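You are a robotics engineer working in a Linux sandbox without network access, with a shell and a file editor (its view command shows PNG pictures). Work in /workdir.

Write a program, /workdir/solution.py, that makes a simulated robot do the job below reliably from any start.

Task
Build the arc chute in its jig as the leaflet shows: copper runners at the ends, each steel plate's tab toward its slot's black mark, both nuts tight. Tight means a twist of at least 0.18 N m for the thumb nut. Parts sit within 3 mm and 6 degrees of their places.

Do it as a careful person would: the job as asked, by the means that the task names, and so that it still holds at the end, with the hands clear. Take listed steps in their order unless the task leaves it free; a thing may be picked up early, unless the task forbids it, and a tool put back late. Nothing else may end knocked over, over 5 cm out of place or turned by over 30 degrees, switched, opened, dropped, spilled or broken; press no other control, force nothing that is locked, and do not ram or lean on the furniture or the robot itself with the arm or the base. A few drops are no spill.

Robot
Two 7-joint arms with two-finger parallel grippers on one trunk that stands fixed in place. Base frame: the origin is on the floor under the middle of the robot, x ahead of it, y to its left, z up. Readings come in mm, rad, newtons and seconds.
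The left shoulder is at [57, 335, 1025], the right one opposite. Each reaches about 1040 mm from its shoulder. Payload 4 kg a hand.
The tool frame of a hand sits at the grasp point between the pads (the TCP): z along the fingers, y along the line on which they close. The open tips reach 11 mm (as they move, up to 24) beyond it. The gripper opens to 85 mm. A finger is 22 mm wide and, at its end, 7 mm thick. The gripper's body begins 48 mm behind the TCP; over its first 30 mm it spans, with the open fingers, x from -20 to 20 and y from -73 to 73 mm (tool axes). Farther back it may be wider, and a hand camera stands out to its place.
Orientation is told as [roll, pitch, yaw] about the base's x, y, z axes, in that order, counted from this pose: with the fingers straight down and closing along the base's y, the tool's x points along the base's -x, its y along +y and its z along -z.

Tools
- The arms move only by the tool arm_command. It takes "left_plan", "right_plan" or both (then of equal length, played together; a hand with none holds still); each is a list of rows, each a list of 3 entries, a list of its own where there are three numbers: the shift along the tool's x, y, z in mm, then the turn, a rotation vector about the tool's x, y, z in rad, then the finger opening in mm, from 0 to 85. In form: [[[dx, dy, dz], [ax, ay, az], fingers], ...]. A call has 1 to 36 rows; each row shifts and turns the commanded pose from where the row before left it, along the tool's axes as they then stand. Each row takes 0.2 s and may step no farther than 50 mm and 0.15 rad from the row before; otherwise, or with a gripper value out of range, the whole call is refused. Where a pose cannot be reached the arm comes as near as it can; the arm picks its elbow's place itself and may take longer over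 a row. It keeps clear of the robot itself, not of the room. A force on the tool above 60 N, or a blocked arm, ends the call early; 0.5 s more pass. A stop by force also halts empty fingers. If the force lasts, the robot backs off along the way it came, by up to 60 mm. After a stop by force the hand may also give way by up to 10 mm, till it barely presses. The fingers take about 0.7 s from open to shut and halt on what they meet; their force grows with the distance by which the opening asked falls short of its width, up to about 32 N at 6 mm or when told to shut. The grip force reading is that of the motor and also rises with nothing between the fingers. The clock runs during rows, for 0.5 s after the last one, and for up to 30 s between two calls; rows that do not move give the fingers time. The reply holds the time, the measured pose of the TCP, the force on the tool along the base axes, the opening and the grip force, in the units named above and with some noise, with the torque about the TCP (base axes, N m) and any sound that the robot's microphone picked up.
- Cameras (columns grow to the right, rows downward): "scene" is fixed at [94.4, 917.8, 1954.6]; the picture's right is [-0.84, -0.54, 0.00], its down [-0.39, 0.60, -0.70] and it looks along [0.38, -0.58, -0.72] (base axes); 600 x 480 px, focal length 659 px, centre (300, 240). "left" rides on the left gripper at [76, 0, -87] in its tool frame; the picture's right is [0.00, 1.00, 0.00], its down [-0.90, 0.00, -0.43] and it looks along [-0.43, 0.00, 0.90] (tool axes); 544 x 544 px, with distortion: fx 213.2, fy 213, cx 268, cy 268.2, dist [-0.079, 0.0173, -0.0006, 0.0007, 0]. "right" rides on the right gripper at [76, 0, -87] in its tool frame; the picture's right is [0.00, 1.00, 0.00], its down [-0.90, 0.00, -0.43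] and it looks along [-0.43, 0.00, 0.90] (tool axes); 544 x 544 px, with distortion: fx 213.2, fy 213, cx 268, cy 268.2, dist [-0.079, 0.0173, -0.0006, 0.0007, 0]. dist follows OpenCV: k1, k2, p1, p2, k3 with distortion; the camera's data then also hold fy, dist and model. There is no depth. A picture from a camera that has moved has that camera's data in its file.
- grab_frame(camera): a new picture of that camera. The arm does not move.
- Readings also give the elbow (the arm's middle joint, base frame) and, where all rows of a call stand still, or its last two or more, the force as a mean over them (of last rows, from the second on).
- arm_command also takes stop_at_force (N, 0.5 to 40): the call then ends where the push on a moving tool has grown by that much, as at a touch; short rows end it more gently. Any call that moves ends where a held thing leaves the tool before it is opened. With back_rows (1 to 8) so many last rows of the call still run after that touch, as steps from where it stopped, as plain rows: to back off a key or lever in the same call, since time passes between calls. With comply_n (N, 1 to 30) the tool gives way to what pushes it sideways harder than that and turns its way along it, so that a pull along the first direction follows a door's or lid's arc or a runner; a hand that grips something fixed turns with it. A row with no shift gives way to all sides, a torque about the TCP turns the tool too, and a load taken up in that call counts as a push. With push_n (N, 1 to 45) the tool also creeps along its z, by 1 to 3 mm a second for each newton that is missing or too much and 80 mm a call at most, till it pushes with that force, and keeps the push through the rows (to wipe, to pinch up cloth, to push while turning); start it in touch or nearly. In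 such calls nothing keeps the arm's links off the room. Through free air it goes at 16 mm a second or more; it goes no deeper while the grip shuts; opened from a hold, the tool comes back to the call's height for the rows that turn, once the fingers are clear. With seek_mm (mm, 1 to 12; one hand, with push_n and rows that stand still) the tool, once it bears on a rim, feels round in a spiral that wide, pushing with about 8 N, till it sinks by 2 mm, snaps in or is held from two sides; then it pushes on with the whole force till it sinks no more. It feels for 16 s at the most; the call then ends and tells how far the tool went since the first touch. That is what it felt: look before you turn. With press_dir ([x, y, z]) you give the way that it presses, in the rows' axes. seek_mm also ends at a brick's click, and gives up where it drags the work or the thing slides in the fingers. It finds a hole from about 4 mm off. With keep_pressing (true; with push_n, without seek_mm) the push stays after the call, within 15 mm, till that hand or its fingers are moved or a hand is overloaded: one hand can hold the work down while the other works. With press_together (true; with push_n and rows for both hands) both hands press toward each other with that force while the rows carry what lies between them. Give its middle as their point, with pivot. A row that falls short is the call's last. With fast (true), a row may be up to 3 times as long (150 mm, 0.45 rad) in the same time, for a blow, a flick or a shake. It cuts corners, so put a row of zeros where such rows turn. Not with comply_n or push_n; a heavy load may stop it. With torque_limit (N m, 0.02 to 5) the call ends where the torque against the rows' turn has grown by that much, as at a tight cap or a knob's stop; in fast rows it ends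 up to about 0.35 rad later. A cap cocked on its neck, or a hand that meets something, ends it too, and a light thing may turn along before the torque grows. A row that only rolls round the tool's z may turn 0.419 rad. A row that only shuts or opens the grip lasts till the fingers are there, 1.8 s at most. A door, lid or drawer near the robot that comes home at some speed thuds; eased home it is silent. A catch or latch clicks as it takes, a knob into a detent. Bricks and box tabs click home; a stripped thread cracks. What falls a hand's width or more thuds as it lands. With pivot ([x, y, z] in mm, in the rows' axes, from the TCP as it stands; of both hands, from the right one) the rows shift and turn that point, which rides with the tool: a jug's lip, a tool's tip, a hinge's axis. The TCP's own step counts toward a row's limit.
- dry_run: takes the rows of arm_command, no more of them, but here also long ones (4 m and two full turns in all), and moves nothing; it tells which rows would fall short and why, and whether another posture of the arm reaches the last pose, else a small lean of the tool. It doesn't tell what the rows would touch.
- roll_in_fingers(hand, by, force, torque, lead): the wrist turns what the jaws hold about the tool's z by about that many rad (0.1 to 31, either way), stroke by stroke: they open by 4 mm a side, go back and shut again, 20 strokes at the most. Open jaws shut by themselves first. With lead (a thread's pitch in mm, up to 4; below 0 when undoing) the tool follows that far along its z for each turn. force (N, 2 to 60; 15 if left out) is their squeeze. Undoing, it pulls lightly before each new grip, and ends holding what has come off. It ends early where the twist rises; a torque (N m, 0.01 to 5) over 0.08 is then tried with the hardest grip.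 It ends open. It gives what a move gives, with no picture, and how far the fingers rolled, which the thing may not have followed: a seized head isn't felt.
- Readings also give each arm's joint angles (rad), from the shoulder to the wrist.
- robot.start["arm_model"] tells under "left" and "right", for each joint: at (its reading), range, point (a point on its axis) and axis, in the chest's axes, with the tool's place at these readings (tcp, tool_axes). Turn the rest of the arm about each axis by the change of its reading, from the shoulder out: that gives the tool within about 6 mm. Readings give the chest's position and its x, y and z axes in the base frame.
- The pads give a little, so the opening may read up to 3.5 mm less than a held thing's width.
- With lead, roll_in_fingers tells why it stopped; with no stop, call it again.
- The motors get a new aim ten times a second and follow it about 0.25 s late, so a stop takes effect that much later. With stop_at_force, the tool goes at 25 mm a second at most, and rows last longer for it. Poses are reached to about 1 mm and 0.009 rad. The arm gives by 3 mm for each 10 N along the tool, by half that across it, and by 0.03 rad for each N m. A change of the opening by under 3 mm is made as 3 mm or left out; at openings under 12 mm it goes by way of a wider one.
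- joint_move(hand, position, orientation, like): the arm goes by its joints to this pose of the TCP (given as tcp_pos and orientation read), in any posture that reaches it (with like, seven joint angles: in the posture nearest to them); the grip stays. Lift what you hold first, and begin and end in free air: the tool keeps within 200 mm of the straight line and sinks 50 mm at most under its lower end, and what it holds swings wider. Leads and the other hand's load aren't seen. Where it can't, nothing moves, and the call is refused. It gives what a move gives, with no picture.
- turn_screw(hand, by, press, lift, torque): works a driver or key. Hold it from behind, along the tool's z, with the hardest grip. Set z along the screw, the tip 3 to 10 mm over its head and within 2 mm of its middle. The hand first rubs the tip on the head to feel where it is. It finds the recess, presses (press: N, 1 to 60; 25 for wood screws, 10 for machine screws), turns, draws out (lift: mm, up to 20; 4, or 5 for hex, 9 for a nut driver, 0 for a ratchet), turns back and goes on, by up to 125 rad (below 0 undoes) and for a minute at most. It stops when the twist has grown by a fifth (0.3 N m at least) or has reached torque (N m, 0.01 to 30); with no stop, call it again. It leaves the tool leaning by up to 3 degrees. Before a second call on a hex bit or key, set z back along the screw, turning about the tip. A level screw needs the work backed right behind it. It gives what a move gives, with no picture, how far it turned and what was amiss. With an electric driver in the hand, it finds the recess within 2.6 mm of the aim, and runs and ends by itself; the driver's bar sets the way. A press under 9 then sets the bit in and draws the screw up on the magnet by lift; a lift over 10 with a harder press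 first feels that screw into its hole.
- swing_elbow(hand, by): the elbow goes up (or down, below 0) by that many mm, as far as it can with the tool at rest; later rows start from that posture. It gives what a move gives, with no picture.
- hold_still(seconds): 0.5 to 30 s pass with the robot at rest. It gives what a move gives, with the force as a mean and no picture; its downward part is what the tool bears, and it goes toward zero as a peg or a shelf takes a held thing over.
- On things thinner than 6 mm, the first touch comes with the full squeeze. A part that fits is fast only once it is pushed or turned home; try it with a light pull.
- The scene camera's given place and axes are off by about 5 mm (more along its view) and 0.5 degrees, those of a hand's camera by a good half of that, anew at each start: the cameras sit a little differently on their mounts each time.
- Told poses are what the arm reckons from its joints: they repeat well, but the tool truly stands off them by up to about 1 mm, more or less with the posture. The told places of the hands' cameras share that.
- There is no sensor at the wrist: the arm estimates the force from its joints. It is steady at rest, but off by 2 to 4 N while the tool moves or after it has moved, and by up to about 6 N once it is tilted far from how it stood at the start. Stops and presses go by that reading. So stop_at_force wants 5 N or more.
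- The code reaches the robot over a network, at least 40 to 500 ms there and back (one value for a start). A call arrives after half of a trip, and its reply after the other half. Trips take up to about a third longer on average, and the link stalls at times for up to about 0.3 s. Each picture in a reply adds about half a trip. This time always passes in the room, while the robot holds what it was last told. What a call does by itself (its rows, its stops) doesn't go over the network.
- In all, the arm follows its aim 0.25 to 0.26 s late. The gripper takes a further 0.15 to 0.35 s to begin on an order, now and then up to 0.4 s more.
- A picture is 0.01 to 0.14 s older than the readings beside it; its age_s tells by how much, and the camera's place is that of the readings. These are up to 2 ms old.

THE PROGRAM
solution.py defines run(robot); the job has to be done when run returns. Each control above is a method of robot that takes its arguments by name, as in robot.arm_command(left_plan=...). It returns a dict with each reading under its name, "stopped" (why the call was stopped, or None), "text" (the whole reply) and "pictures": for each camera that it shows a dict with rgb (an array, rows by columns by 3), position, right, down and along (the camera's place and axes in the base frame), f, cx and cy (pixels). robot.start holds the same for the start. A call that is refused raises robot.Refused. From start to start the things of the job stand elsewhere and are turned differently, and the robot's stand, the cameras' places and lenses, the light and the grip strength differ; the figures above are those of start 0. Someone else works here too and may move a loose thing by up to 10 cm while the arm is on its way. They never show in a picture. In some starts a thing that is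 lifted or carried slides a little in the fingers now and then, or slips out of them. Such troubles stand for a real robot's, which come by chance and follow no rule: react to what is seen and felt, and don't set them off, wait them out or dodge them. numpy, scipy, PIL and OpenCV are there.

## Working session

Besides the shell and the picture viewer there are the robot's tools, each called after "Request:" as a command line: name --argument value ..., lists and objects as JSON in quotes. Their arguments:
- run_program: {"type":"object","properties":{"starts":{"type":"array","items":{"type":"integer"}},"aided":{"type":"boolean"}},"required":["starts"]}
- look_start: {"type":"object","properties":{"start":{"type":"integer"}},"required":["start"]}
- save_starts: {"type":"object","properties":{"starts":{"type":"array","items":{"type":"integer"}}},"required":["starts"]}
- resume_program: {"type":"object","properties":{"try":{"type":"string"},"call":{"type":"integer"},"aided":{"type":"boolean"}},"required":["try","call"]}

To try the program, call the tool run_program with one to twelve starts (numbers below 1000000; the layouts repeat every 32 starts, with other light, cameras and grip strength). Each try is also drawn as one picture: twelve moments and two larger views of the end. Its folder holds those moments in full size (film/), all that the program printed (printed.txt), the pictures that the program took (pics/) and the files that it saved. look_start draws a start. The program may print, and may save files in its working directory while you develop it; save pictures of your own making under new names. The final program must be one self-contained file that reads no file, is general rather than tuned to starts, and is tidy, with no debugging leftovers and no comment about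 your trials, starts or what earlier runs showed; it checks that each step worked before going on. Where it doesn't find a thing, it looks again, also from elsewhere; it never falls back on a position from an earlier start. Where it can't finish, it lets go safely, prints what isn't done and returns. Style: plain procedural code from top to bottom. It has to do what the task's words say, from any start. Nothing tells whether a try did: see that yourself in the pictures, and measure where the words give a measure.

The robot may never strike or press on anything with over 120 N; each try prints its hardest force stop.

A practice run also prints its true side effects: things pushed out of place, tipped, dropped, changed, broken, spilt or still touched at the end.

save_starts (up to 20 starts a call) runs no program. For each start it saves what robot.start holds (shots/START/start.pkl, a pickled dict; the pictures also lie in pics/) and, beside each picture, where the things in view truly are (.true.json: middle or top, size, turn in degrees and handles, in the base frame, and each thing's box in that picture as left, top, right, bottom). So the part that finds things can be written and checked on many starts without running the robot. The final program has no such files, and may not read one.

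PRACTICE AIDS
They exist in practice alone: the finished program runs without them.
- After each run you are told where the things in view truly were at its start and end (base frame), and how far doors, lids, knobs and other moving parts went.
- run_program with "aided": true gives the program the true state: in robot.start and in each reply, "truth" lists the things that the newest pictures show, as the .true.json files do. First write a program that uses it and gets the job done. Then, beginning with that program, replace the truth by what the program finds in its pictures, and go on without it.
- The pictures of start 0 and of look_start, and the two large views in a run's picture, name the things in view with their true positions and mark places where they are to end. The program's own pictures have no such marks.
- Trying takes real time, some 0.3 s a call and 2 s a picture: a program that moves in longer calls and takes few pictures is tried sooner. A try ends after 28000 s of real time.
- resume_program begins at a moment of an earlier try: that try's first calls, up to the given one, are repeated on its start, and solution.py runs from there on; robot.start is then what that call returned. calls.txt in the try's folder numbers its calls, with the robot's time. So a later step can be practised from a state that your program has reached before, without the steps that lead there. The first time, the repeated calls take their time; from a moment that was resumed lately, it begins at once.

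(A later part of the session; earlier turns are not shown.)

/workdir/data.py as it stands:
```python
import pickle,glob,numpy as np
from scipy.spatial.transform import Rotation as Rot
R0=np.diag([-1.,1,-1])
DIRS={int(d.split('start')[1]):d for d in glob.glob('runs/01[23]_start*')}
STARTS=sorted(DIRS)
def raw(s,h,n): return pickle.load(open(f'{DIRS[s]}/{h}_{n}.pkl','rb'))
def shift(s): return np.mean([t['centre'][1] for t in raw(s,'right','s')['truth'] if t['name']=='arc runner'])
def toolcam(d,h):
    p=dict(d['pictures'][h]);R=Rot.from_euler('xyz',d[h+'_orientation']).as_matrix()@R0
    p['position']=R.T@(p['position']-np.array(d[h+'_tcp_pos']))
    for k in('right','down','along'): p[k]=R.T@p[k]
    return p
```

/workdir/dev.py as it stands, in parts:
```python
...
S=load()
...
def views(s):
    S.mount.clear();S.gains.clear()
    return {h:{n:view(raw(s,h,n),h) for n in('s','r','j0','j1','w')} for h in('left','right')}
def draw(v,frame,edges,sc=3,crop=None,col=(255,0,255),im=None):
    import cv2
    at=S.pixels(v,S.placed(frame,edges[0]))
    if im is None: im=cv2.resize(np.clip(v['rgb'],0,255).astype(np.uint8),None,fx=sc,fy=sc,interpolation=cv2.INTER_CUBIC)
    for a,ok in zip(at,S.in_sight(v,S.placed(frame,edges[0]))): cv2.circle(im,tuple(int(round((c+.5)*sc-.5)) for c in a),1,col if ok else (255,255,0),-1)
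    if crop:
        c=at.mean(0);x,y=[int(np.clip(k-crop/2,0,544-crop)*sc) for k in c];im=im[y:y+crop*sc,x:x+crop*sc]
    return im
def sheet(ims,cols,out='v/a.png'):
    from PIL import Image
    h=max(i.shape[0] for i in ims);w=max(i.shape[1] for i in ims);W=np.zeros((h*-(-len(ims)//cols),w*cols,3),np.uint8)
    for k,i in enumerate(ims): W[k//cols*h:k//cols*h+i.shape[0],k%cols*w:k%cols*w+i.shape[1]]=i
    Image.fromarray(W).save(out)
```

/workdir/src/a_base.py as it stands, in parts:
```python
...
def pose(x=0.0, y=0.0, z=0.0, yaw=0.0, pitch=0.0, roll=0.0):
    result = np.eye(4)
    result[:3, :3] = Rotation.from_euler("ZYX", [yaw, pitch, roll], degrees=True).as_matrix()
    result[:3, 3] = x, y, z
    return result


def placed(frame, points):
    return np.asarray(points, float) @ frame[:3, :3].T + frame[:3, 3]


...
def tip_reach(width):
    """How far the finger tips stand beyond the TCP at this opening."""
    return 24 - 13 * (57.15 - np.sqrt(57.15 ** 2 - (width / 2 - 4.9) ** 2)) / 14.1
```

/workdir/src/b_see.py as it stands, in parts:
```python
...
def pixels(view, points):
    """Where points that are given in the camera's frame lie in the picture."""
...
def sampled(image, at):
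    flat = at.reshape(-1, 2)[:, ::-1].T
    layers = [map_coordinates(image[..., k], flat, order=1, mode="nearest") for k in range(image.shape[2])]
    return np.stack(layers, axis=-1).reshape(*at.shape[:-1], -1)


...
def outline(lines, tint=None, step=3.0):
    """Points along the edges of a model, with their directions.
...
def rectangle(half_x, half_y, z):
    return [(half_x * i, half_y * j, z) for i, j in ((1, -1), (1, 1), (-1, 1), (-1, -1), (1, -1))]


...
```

```bash
cd /workdir; cat lib1.py; cat solution.py | tail -40; cat kin.py
```

```text
import numpy as np, pickle, json
from scipy.spatial.transform import Rotation as Rot
np.set_printoptions(precision=2,suppress=True,linewidth=170)
R0=np.diag([-1.,1,-1])
def rot(o): return Rot.from_euler('xyz',o).as_matrix()@R0
def rv(v): return Rot.from_rotvec(v).as_matrix()
def lg(R): return Rot.from_matrix(R).as_rotvec()
def tool(yaw,tilt,az=0):
    ax=np.array([np.sin(np.radians(az)),-np.cos(np.radians(az)),0])
    return rv(ax*np.radians(tilt))@rv([0,0,np.radians(yaw)])@R0
def eul(R): return Rot.from_matrix(R@R0).as_euler('xyz').tolist()
ST={};CMD={};W={'left':85,'right':85}
def upd(r):
    for k,v in r.items():
        if k!='pictures': ST[k]=v
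    return r
def pose(h): return np.array(ST[h+'_tcp_pos'],float),rot(ST[h+'_orientation'])
def init(robot):
    upd(robot.start)
    for h in W: CMD[h]=pose(h)
def rows(p,R,p1,R1,w,step=40,ang=0.14):
    v=lg(R.T@R1)
    n=int(max(1,np.ceil(np.linalg.norm(p1-p)/step),np.ceil(np.linalg.norm(v)/ang)))
    return [[((R@rv(v*i/n)).T@(p1-p)/n).tolist(),(v/n).tolist(),w] for i in range(n)]
def show(h,tag,r):
    p,R=pose(h);pc,Rc=CMD[h]
    print(f"{tag:10s} t={r['clock']:.1f} p={p} err={p-pc} rot={lg(R@Rc.T)*1000} F={r[h+'_ft_force']} T={r[h+'_wrist_torque']} w={r[h+'_width']} g={r[h+'_finger_force']} {r['stopped'] or ''}",[k for k in r if k not in KNOWN and 'allow' not in k])
KNOWN={a+b for a in('left_','right_') for b in('tcp_pos','orientation','ft_force','wrist_torque','width','finger_force','joint angles','elbow')}|{'stopped','text','clock','chest position','chest axes','truth','pictures'}
def go(robot,h,p1=None,R1=None,w=None,step=40,hold=0,tag='go',**k):
    p,R=CMD[h]
    p1=p if p1 is None else np.array(p1,float);R1=R if R1 is None else R1
    if w is not None: W[h]=w
    pl=rows(p,R,p1,R1,W[h],step)+[[[0,0,0],[0,0,0],W[h]]]*hold
    while pl:
        r=upd(robot.arm_command(**{h+'_plan':pl[:36]},**k)); pl=pl[36:]
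        if r['stopped']: break
    CMD[h]=(p1,R1)
    show(h,tag,r)
    if r['stopped']: CMD[h]=pose(h)
    return r
def by(robot,h,d,**k): return go(robot,h,CMD[h][0]+d,**k)
def jm(robot,h,p,R,like):
    r=upd(robot.joint_move(hand=h,position=list(p),orientation=eul(R),like=like));CMD[h]=(np.array(p,float),R);show(h,'jm',r)
def snap(robot,c,name):
    r=robot.grab_frame(camera=c)
    pickle.dump({**ST,**r},open(f'{name}.pkl','wb'))
    return r
A=np.array
def hand(az,t):
    a,t=np.radians([az,t]);x=A([np.cos(t)*np.cos(a),np.cos(t)*np.sin(a),np.sin(t)]);z=A([np.sin(t)*np.cos(a),np.sin(t)*np.sin(a),-np.cos(t)])
    return np.column_stack([x,np.cross(z,x),z])
def ext(w): return 24-13*(57.15-np.sqrt(57.15**2-(w/2-4.9)**2))/14.1
def tcp(pt,R,d): return A(pt,float)-R[:,2]*d
def swing(robot,h,pt,R1,n=None,w=None,tag='swing',dz=0,**k):
    p,R=CMD[h];v=lg(R1@R.T);n=n or int(np.ceil(np.linalg.norm(v)/.12));pl=[]
    if w is not None: W[h]=w
    pp,RR=p,R
    for i in range(1,n+1):
        Q=rv(v*i/n);q=pt+Q@(p-pt)+[0,0,dz*i/n]
        pl.append([(RR.T@(q-pp)).tolist(),lg(RR.T@Q@R).tolist(),W[h]]);pp,RR=q,Q@R
    r=upd(robot.arm_command(**{h+'_plan':pl},**k));CMD[h]=(pp,RR);show(h,tag,r)
    if r['stopped']: CMD[h]=pose(h)
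    return r
def truth(name,r,zmin=0): print('   TRUTH',[(t['centre'],t['yaw'],t['tilt'],t['foot_top_z']) for t in r['truth'] if t['name']==name and t['centre'][2]>zmin])
KNOWN|={'left_mean force','right_mean force'}
    if r['stopped']: CMD[h]=pose(h)
    return r
def by(robot,h,d,**k): return go(robot,h,CMD[h][0]+d,**k)
def jm(robot,h,p,R,like):
    r=upd(robot.joint_move(hand=h,position=list(p),orientation=eul(R),like=like));CMD[h]=(np.array(p,float),R);show(h,'jm',r)
def snap(robot,c,name):
    r=robot.grab_frame(camera=c)
    pickle.dump({**ST,**r},open(f'{name}.pkl','wb'))
    return r
A=np.array
def hand(az,t):
    a,t=np.radians([az,t]);x=A([np.cos(t)*np.cos(a),np.cos(t)*np.sin(a),np.sin(t)]);z=A([np.sin(t)*np.cos(a),np.sin(t)*np.sin(a),-np.cos(t)])
    return np.column_stack([x,np.cross(z,x),z])
def ext(w): return 24-13*(57.15-np.sqrt(57.15**2-(w/2-4.9)**2))/14.1
def tcp(pt,R,d): return A(pt,float)-R[:,2]*d
def swing(robot,h,pt,R1,n=None,w=None,tag='swing',dz=0,**k):
    p,R=CMD[h];v=lg(R1@R.T);n=n or int(np.ceil(np.linalg.norm(v)/.12));pl=[]
    if w is not None: W[h]=w
    pp,RR=p,R
    for i in range(1,n+1):
        Q=rv(v*i/n);q=pt+Q@(p-pt)+[0,0,dz*i/n]
        pl.append([(RR.T@(q-pp)).tolist(),lg(RR.T@Q@R).tolist(),W[h]]);pp,RR=q,Q@R
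    r=upd(robot.arm_command(**{h+'_plan':pl},**k));CMD[h]=(pp,RR);show(h,tag,r)
    if r['stopped']: CMD[h]=pose(h)
    return r
def truth(name,r,zmin=0): print('   TRUTH',[(t['centre'],t['yaw'],t['tilt'],t['foot_top_z']) for t in r['truth'] if t['name']==name and t['centre'][2]>zmin])
KNOWN|={'left_mean force','right_mean force'}
def show(*a): pass
def run(robot):
    init(robot)
    H=(('left',1),('right',-1))
    for h,s in H: jm(robot,h,[510,270*s,1080],hand(0,25),[0.1,0.4,0,1.4,0,0.9,0])
    for h,s in H: r=snap(robot,h,h+'_s')
    sh=np.mean([t['centre'][1] for t in r['truth'] if t['name']=='arc runner']);print('shift',sh)
    for h,s in H:
        go(robot,h,[700,280*s+sh,900],hand(0,30),hold=1);snap(robot,h,h+'_r')
        go(robot,h,[685,sh,905],hand(0,35),hold=1);snap(robot,h,h+'_j0')
        go(robot,h,[715,sh+20*s,905],hand(-90*s,35),hold=1);snap(robot,h,h+'_j1')
        go(robot,h,[700,sh+170*s,895],hand(-90*s,57),w=30,hold=1);snap(robot,h,h+'_w')
        go(robot,h,[600,sh+350*s,950])
import numpy as np, pickle
from scipy.spatial.transform import Rotation as Rot
R0=np.diag([-1.,1,-1])
def rv(v): return Rot.from_rotvec(v).as_matrix()
def tool(yaw,tilt,az=0):
    # yaw of the hand, then lean the fingers forward (toward azimuth az) by tilt; degrees
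    ax=np.array([np.sin(np.radians(az)),-np.cos(np.radians(az)),0])
    return rv(ax*np.radians(tilt))@rv([0,0,np.radians(yaw)])@R0
def eul(R): return Rot.from_matrix(R@R0).as_euler('xyz')
def fk(m,q,chest=np.array([0,0,1024.8])):
    R=np.eye(3);t=np.zeros(3);P=[];A=[]
    for i in range(7):
        a=np.array(m['axis'][i]);a=a/np.linalg.norm(a);p=np.array(m['point'][i])
        P.append(R@p+t+chest);A.append(R@a)
        Ri=rv(a*(q[i]-m['at'][i]))
        t=t+R@(p-Ri@p);R=R@Ri
    return R@np.array(m['tcp'])+t+chest,R@np.array(m['tool_axes']).T,np.array(P),np.array(A)
def ik(m,p,R,q0,it=100):
    q=np.array(q0,float);lo,hi=np.array(m['range']).T
    for _ in range(it):
        pp,RR,P,A=fk(m,q)
        e=np.r_[(p-pp)/300,Rot.from_matrix(R@RR.T).as_rotvec()]
        if np.linalg.norm(e)<1e-4: return q,True
        J=np.vstack([np.cross(A,pp-P).T/300,A.T])
        dq=J.T@np.linalg.solve(J@J.T+1e-4*np.eye(6),e)
        dq*=min(1,0.3/np.abs(dq).max())
        q=np.clip(q+dq,lo,hi)
    return q,False
M=pickle.load(open('/workdir/shots/0/start.pkl','rb'))['arm_model']
if __name__=='__main__':
    np.set_printoptions(precision=2,suppress=True,linewidth=150)
    print(fk(M['left'],[0.293, 0.644, 0.463, 0.976, -0.271, 1.574, -3.058])[:2])
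    print(fk(M['right'],[0.298, 0.651, 0.464, 0.962, -0.271, 1.583, -3.065])[:2])
    for h,s in(('left',1),('right',-1)):
      for p,y,t in [((750,280,840),180,20),((750,0,870),180,20),((750,0,870),180,30),((750,0,870),0,20),((750,-60,870),180,30),((764,280,840),180,0),((750,280,840),0,20),((620,280,840),90,0)]:
        for j3 in(-.6,0,.6):
          for j7 in ((0,) if y else (-2.9,2.9)):
            q,ok=ik(M[h],np.array(p)*[1,s,1],tool(y,t),[0.2,0.9,j3,0.9,0,1.2,j7])
            print(h,p,y,t,ok,q,fk(M[h],q)[2][3])
```

View /workdir/start0/pics/000_scene.png

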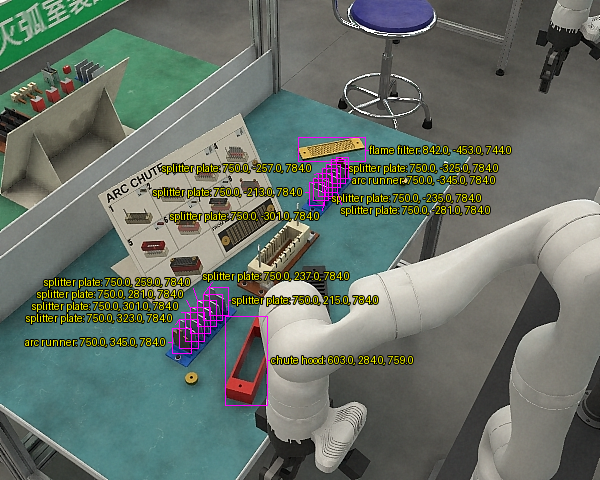

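```bash
cd /workdir; cat > t1.py <<'E'
from dev import *
V=views(2)
sheet([np.clip(V[h][n]['rgb'],0,255).astype(np.uint8) for h in V for n in ('s','r','j0')]+[np.clip(V['left'][n]['rgb'],0,255).astype(np.uint8) for n in('j1','w')]+[np.clip(V['right']['j1']['rgb'],0,255).astype(np.uint8)],3)
E
python3 t1.py; python3 -c "
from data import *
d=raw(2,'left','r');print(d['truth'][0],d['truth'][-1]);print({k:v for k,v in d['pictures']['left'].items() if k!='rgb'})"
```

```text
{'name': 'arc runner', 'centre': [750.0, 345.0, 784.0], 'size': [2.0, 44.0, 78.0], 'yaw': -90.0, 'tilt': 2, 'foot_top_z': [745.0, 823.0]} {'name': 'flame filter', 'centre': [608.0, -116.0, 744.0], 'size': [192.0, 52.0, 8.0], 'yaw': -112.0, 'tilt': 0, 'foot_top_z': [740.0, 748.0]}
{'position': array([ 721.6,  280.8, 1012.5]), 'right': array([-1.0e-04, -1.0e+00,  1.8e-03]), 'down': array([-0.9969, -0.    , -0.0788]), 'along': array([ 0.0788, -0.0018, -0.9969]), 'f': 213.2, 'cx': 268.0, 'cy': 268.2, 'fy': 213.0, 'dist': array([-0.079 ,  0.0173, -0.0006,  0.0007,  0.    ]), 'model': 'radial', 'age_s': 0.028}
```

View /workdir/v/a.png

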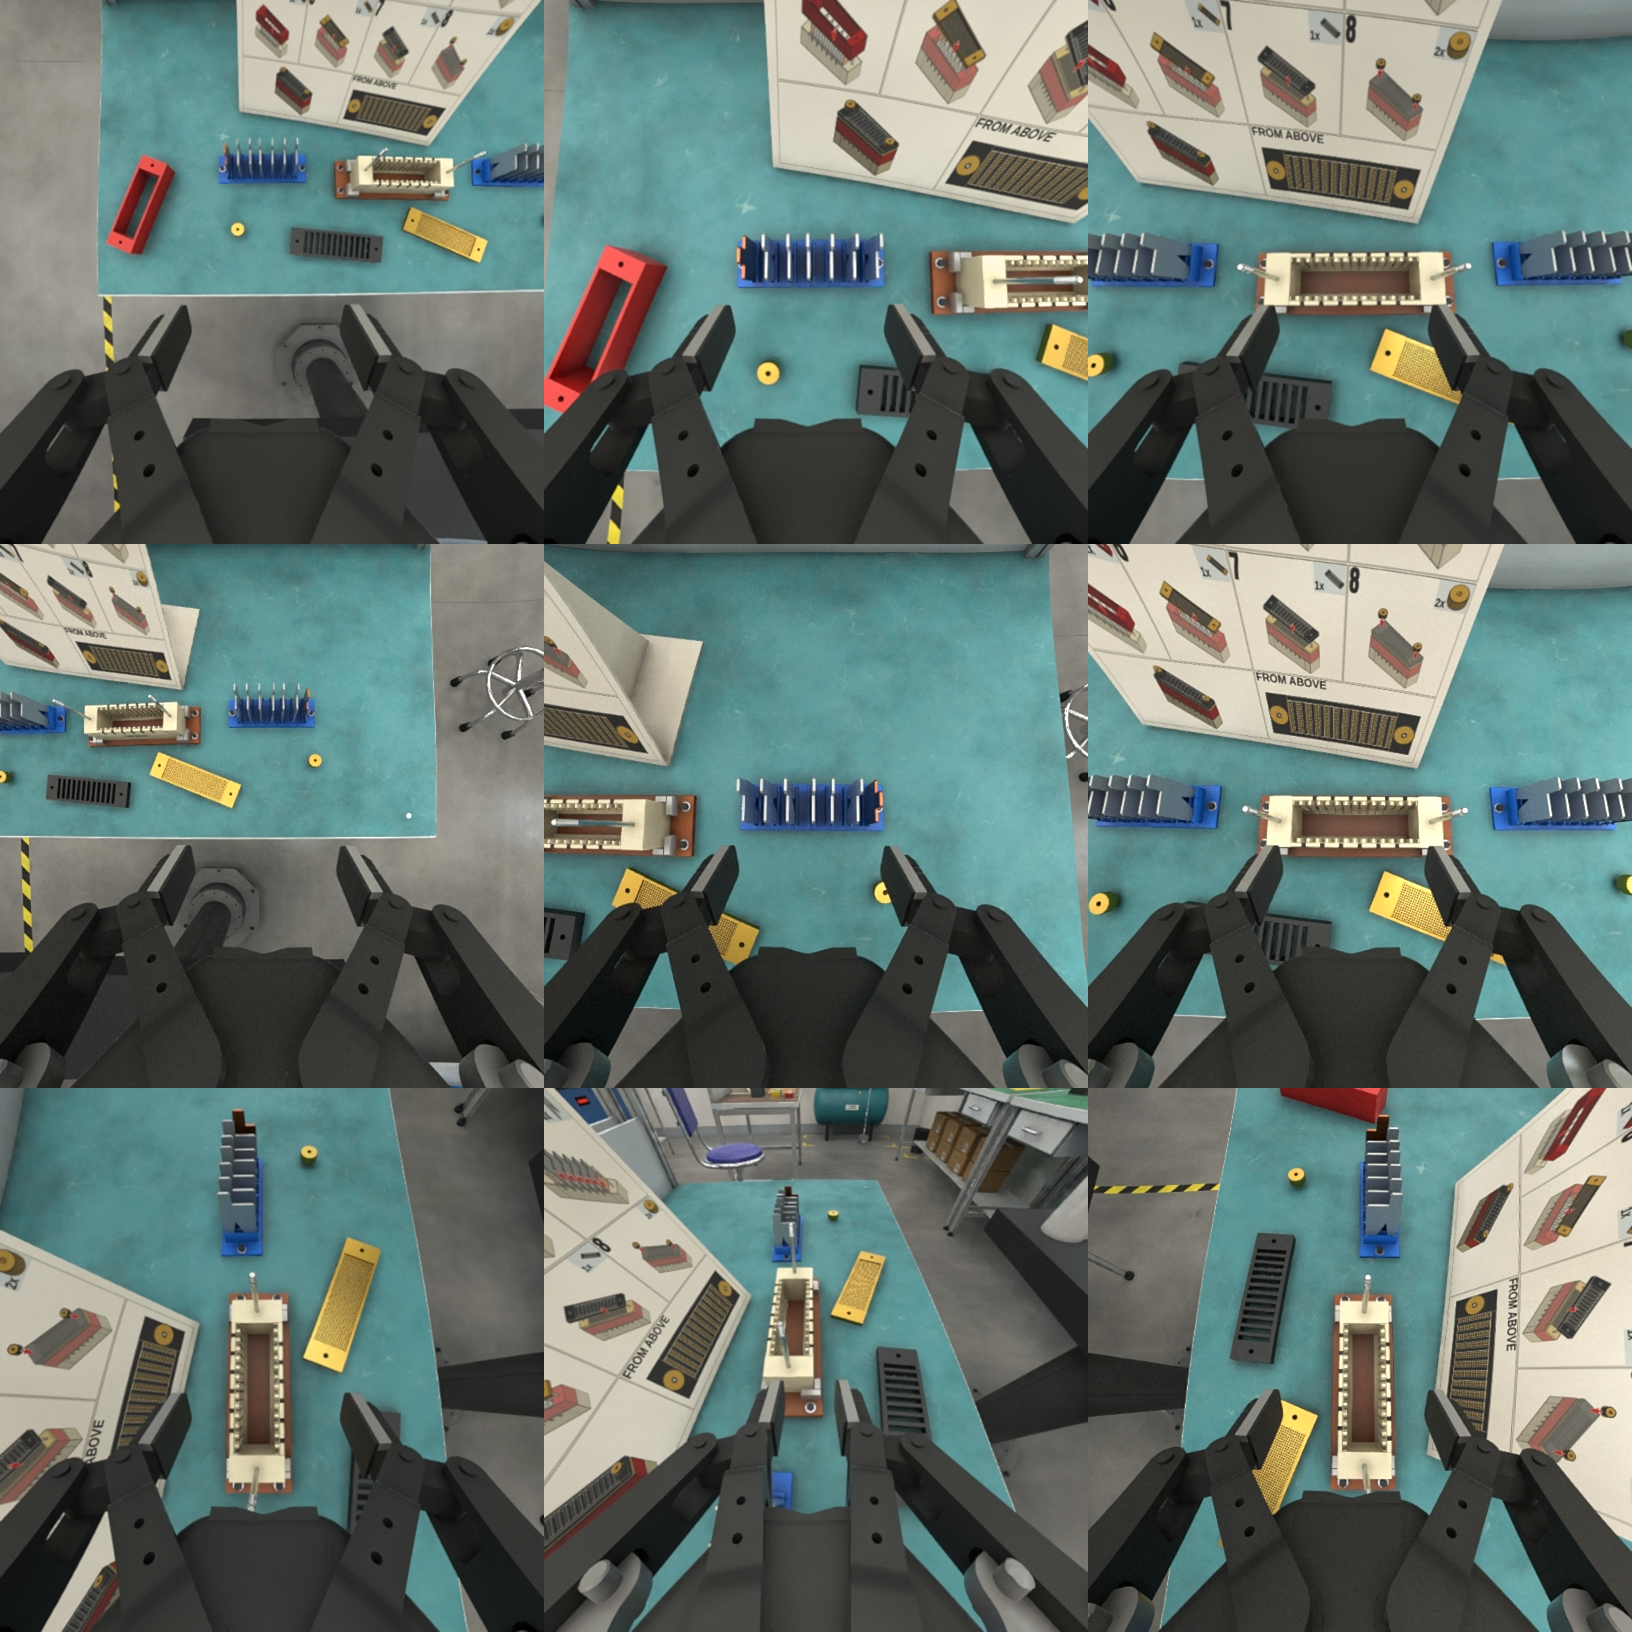

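```bash
cd /workdir; cat > t1.py <<'E'
from dev import *
import cv2
ims=[]
for s,h,n in((2,'left','s'),(2,'right','j0'),(5,'left','w'),(7,'right','w')):
    V=views(s);v=V[h][n]
    Y,Z=np.meshgrid(np.arange(-60,60,.1),np.arange(30,-30,-.1))
    P=np.stack([Y*0+11,Y,Z],-1)
    im=np.clip(S.sampled(v['rgb'],S.pixels(v,S.placed(np.linalg.inv(S.mount[h]),P)))*1.5,0,255).astype(np.uint8)
    for y in range(-60,60,10): cv2.line(im,((y+60)*10,0),((y+60)*10,15),(255,255,0),1)
    for z in range(-30,30,10): cv2.line(im,(0,(30-z)*10),(15,(30-z)*10),(255,255,0),1)
    ims.append(im[::1,::1]);print(v['width'],S.tip_reach(v['width']),S.mount[h][:3,3])
sheet([cv2.resize(i,None,fx=.7,fy=.7) for i in ims],2)
E
python3 t1.py
```

```text
85.2 10.909196715813865 [ 75.52  -0.96 -86.98]
85.2 10.909196715813865 [ 77.85  -0.97 -87.11]
30.0 23.170622535812214 [ 76.66  -1.09 -86.4 ]
30.0 23.170622535812214 [ 76.36   0.17 -87.36]
```

View /workdir/v/a.png

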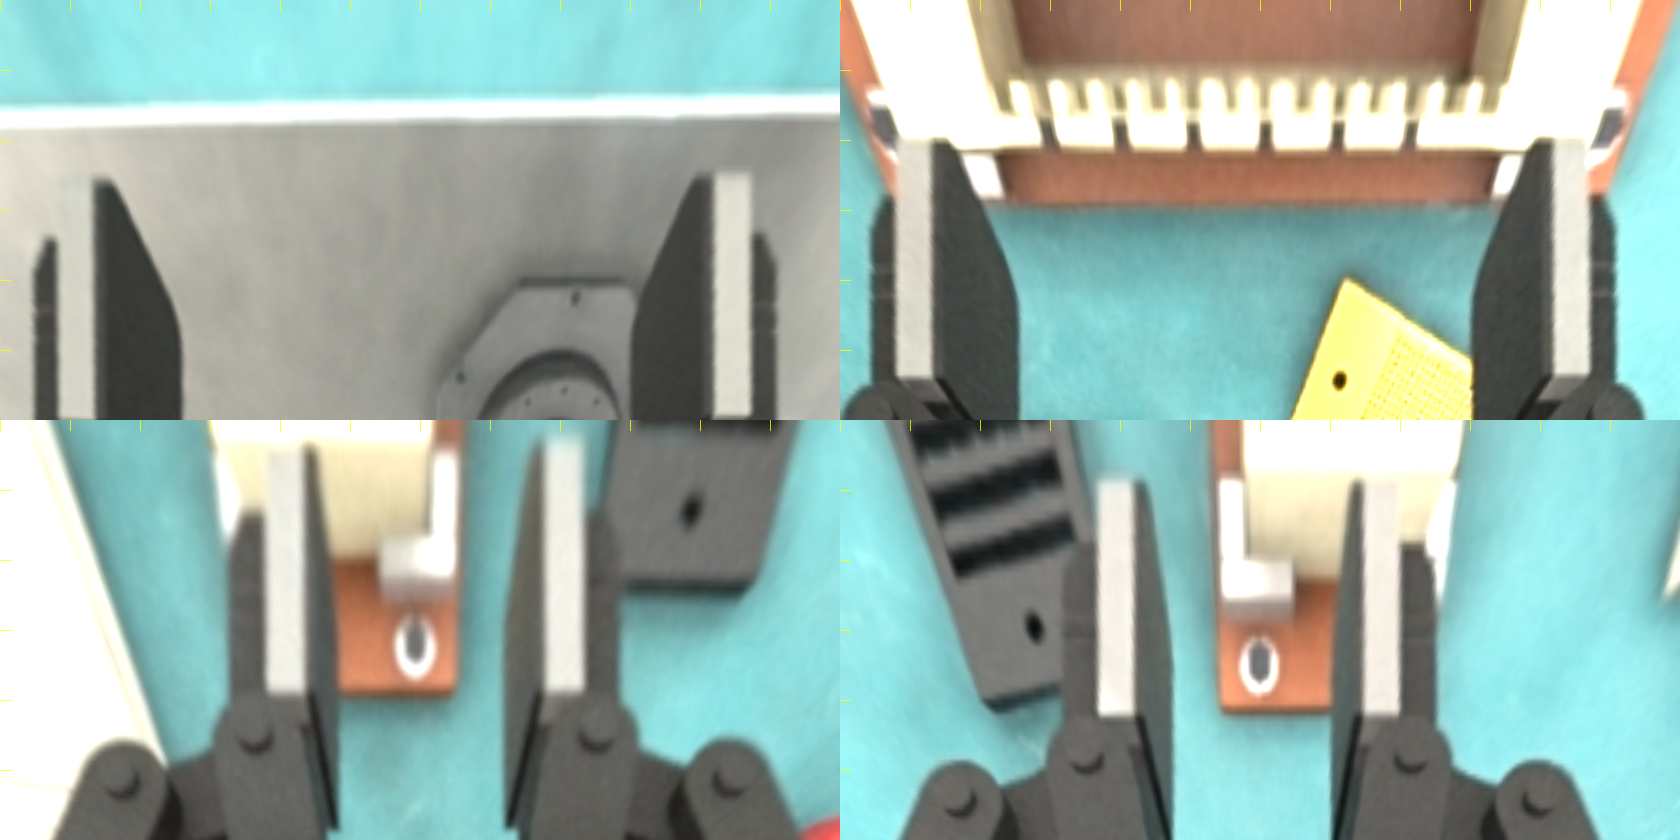

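```bash
cd /workdir; cat > t1.py <<'E'
from dev import *
import time
from numpy.linalg import inv
def pad_edges(width,P):
    lines=[]
    for side in (1,-1):
        inner, outer, tip = side * (width / 2 + P[0]), side * (width / 2 + P[1]), S.tip_reach(width)
        lines += [[(11, inner, tip - 4), (11, inner, tip - 33)][::side],
                  [(11, outer, tip - 33), (11, outer, tip - 12)][::side],
                  [(11, inner + side, tip - P[2]), (11, outer - side, tip - P[2])][::side]]
    return S.outline(lines,S.LIGHT,step=1.0)
def housing():
    z=53
    lines=[S.rectangle(28,96,z),[(18,-69.5,z),(-18,-69.5,z)],[(-18,69.5,z),(18,69.5,z)]]
    return S.outline(lines,S.LIGHT,2.0)
H=housing()
import sys
mode=sys.argv[1]
out=[];ims=[]
for s in STARTS[:12]:
  V=views(s)
  for h in V:
    vs=[V[h][n] for n in('j0','j1','w','s','r')]
    M0=S.mount[h].copy()
    def told(v):
        T=np.eye(4);T[:3]=np.column_stack([v[k] for k in("right","down","along","position")]);return T
    Mn=np.mean([inv(v['tool'])@told(v) for v in vs],0)
    nom=np.eye(4);nom[:3,3]=76,0,-87;nom[:3,:3]=S.Rotation.from_matrix(Mn[:3,:3]).as_matrix()
    E=[told(v) if mode=='told' else v['tool']@nom for v in vs]
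    PE=[pad_edges(v['width'],[1.2,6.4,36]) for v in vs]
    def sights(x):
        D=S.pose(*x[:6]);J=S.pose(x[6],x[7],740,x[8])
        return [(v,inv(e@D)@J,H) for v,e in zip(vs[:3],E)]+[(v,inv(nom@D),p) for v,p in zip(vs[1:4],PE[1:4])]
    t=time.time()
    x,sh=S.fit(sights,[0]*6+[725,shift(s),0],[4,4,4,.5,.5,.5,20,20,5],[12,6,3,2],masked=False)
    x[7]-=shift(s);x[6]-=725
    print(s,h,x,round(sh,2),round(time.time()-t,1));out.append(x)
    x=x.copy();x[7]+=shift(s);x[6]+=725
    if s==2 and h=='left':
        for v,f,e in sights(x): ims.append(draw(v,f,e,2,270))
out=np.array(out);print(out.mean(0),out.std(0))
sheet(ims,3)
E
python3 t1.py told; python3 t1.py nom | tail -1
```

```text
0 left [-1.56  0.77  2.84 -0.46  0.04  0.14 -1.02 -0.42  0.17] 0.93 0.2
0 right [ 1.64 -0.58  0.7   0.18  0.2  -0.45  0.11 -0.02 -0.05] 0.9 0.2
1 left [ 2.14 -0.43  3.2  -0.12 -0.06  0.03 -0.19  0.91 -0.06] 0.92 0.2
1 right [-0.29 -0.46  0.71 -0.03  0.17 -0.15  0.66 -0.41 -0.  ] 0.92 0.2
2 left [ 1.17 -0.03  2.89  0.26  0.28  0.06 -0.61  0.21  0.03] 0.92 0.2
2 right [ 1.17  0.08 -2.74 -0.12  0.17 -0.06  1.37 -0.11 -0.08] 0.91 0.2
3 left [ 0.38  1.92 -4.21 -0.23 -0.09 -0.03  0.27 -1.17  0.03] 0.89 0.2
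3 right [ 0.23  0.35  1.38 -0.11  0.31 -0.03  0.   -0.15 -0.  ] 0.89 0.2
4 left [ 2.1   0.82  1.02 -0.49 -0.07  0.18  0.71  1.16  0.27] 0.91 0.2
4 right [ 1.05  3.79 -0.39 -0.09  0.16 -0.08 -0.28 -0.13 -0.03] 0.9 0.2
5 left [-2.28  3.16 -1.11  0.09  0.31 -0.04 -0.34  1.42  0.01] 0.91 0.2
5 right [ 2.45  1.92  4.32  0.12  0.04 -0.02  0.29 -0.27 -0.08] 0.92 0.2
6 left [ 1.77 -1.12 -1.65 -0.19  0.18  0.06 -0.78 -1.74 -0.13] 0.93 0.2
6 right [-0.08  0.2   8.6  -0.06  0.   -0.15 -1.35  1.44  0.25] 0.9 0.2
7 left [-0.17  2.03 -1.95 -0.14  0.26  0.15  0.34 -1.46  0.1 ] 0.9 0.2
7 right [ 1.99  0.58 -2.42  0.   -0.11 -0.18 -0.24  0.05  0.05] 0.92 0.2
8 left [ 4.8  -0.44 -2.93 -0.19 -0.01  0.21  0.2   1.46  0.03] 0.9 0.2
8 right [ 0.56 -2.2  -3.36 -0.01 -0.33 -0.29 -0.54 -0.03 -0.03] 0.85 0.2
9 left [ 0.18  2.39  1.28 -0.2   0.24  0.04 -1.58 -2.14 -0.1 ] 0.91 0.2
9 right [-1.31  0.59 -0.16  0.23  0.19 -0.14 -0.04  0.2  -0.04] 0.92 0.2
10 left [-2.31  0.23 -3.38 -0.14  0.05  0.16  0.11  0.11  0.12] 0.92 0.2
10 right [ 1.22  0.62  5.39  0.03 -0.13 -0.37 -0.35  0.39 -0.2 ] 0.91 0.2
11 left [-0.13  2.51  0.92 -0.02  0.12  0.23  1.7   0.26  0.15] 0.9 0.2
11 right [-0.42  3.2   4.51  0.26  0.11 -0.34  0.56 -0.47 -0.07] 0.91 0.2
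[ 0.6   0.83  0.56 -0.06  0.08 -0.04 -0.04 -0.04  0.01] [1.58 1.46 3.15 0.19 0.16 0.18 0.75 0.92 0.11]
[ 0.53  1.2   0.37 -0.05  0.12  0.15 -0.08 -0.15 -0.01] [1.49 1.49 2.99 0.23 0.15 0.11 0.43 0.52 0.15]
```

View /workdir/v/a.png

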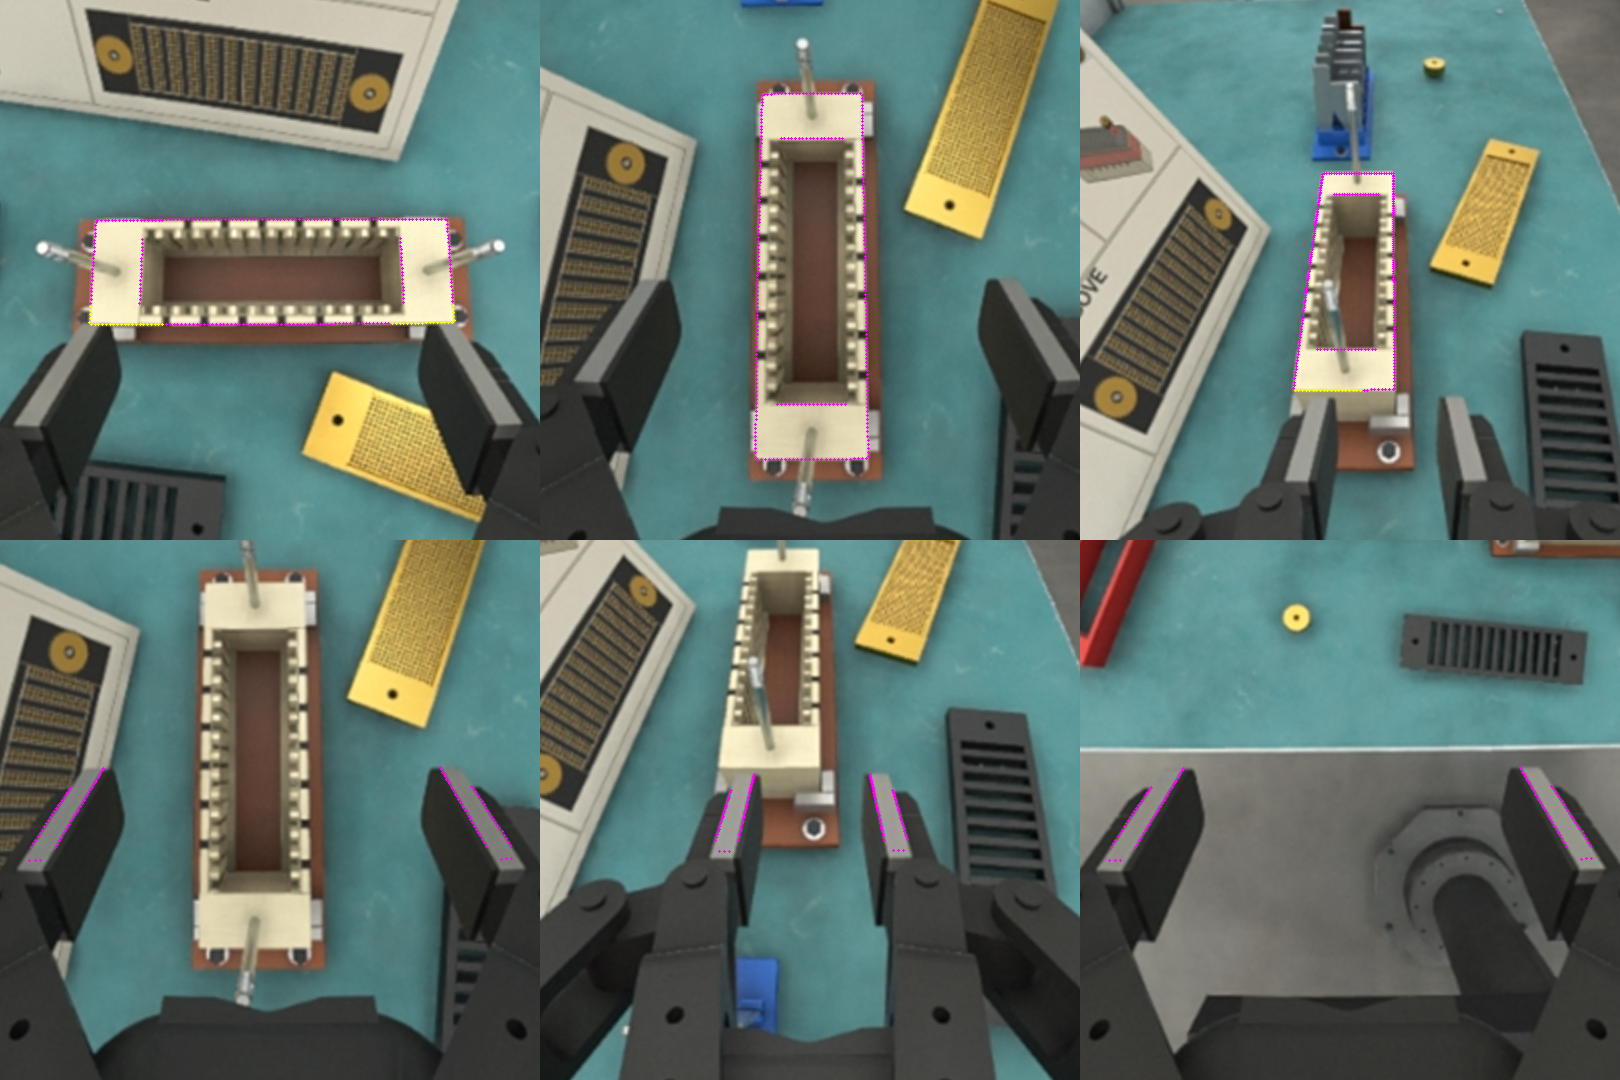

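```bash
cd /workdir; cat > t1.py <<'E'
from dev import *
import time,cv2
from numpy.linalg import inv
def housing():
    z=53
    lines=[S.rectangle(28,96,z),[(18,-69.5,z),(-18,-69.5,z)],[(-18,69.5,z),(18,69.5,z)]]
    return S.outline(lines,S.LIGHT,2.0)
H=housing()
out=[];acc={};N=0;Ms=[]
for s in STARTS:
  V=views(s)
  for h in V:
    for v in V[h].values():
        T=np.eye(4);T[:3]=np.column_stack([v[k] for k in("right","down","along","position")]);Ms.append(inv(v['tool'])@T)
nom=np.mean(Ms,0);print(nom.round(4).tolist(),np.std(Ms,0));nom[:3,:3]=S.Rotation.from_matrix(nom[:3,:3]).as_matrix();print(S.Rotation.from_matrix(nom[:3,:3]).as_euler('ZYX',degrees=True))
for s in STARTS:
  V=views(s)
  for h in V:
    vs=[V[h][n] for n in('j0','j1','w','s','r')]
    def sights(x):
        D=S.pose(*x[:6]);J=S.pose(x[6],x[7],740,x[8])
        return [(v,inv(v['tool']@nom@D)@J,H) for v in vs[:4]]
    x,sh=S.fit(sights,[0]*6+[725,shift(s),0],[4,4,4,.5,.5,.5,.3,.3,.1],[12,6,3,2],masked=False)
    M=nom@S.pose(*x[:6])
    x[7]-=shift(s);x[6]-=725;out.append(x)
    Y,Z=np.meshgrid(np.arange(-60,60,.1),np.arange(30,-40,-.1))
    P=np.stack([Y*0+11,Y,Z],-1)
    for n in('j1','w'):
        v=V[h][n];acc[n]=acc.get(n,0)+S.sampled(v['rgb'],S.pixels(v,S.placed(inv(M),P)))
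    for n in ('j0','j1'):
        v=V[h][n]
        Y,X=np.meshgrid(np.arange(120,-120,-.2),np.arange(60,-60,-.2))
        acc[n+'t']=acc.get(n+'t',0)+S.sampled(v['rgb'],S.pixels(v,S.placed(inv(v['tool']@M),np.stack([X+725,Y+shift(s),X*0+793],-1))))
    N+=1
out=np.array(out);print(out.mean(0),out.std(0))
pickle.dump({k:a/N for k,a in acc.items()},open('v/acc.pkl','wb'))
sheet([np.clip(a/N*(1 if 't' in k else 1.5),0,255).astype(np.uint8) for k,a in acc.items()],2)
for n in('j1','w'):
    g=acc[n].mean(2)/N
    d=np.gradient(g[400:480].mean(0)) if n=='j1' else np.gradient(g[270:350].mean(0))
    from scipy.signal import find_peaks
    pk=find_peaks(abs(d),height=1.5)[0];print(n,'y',pk*.1-60,d[pk])
    for y in ((46,-46) if n=='j1' else (19,-19)):
        d=np.gradient(g[:,int((y+60)*10)-10:int((y+60)*10)+10].mean(1));pk=find_peaks(abs(d),height=.8)[0];print(' z',30-pk*.1,d[pk])
E
python3 t1.py
```

```text
[[-0.0002, -0.9027, -0.4303, 76.6026], [1.0, -0.0002, -0.0002, -0.0304], [0.0001, -0.4303, 0.9027, -87.0469], [0.0, 0.0, 0.0, 1.0]] [[0.   0.   0.   0.63]
 [0.   0.   0.   0.68]
 [0.   0.   0.   0.58]
 [0.   0.   0.   0.  ]]
[ 90.01  -0.   -25.49]
[ 0.94  0.04  0.59 -0.02  0.07 -0.17  0.13 -0.12 -0.01] [1.61 1.56 3.09 0.21 0.18 0.19 0.34 0.4  0.04]
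j1 y [-53.  -49.5 -44.4 -32.3 -15.7  -6.7  -4.8  -2.7   8.3  32.9  44.7  49.9  53.3] [-4.48  6.9  -7.07  3.31  1.63  3.45 -1.65 -1.82 -1.69 -3.58  6.24 -6.25  3.54]
 z [  8.    7.8 -26.5 -29.7] [ 0.9   0.89 -4.48 -1.06]
 z [  7.4   7.  -26.4 -29.5] [ 0.95  0.91 -4.94 -0.91]
w y [-26.9 -21.7 -16.5 -11.4  12.1  16.8  22.   27.3] [-5.01  8.79 -8.31  3.03 -2.    7.05 -7.41  4.48]
 z [-13.8] [-5.1]
 z [ 23.6 -13.8] [-0.81 -5.09]
```

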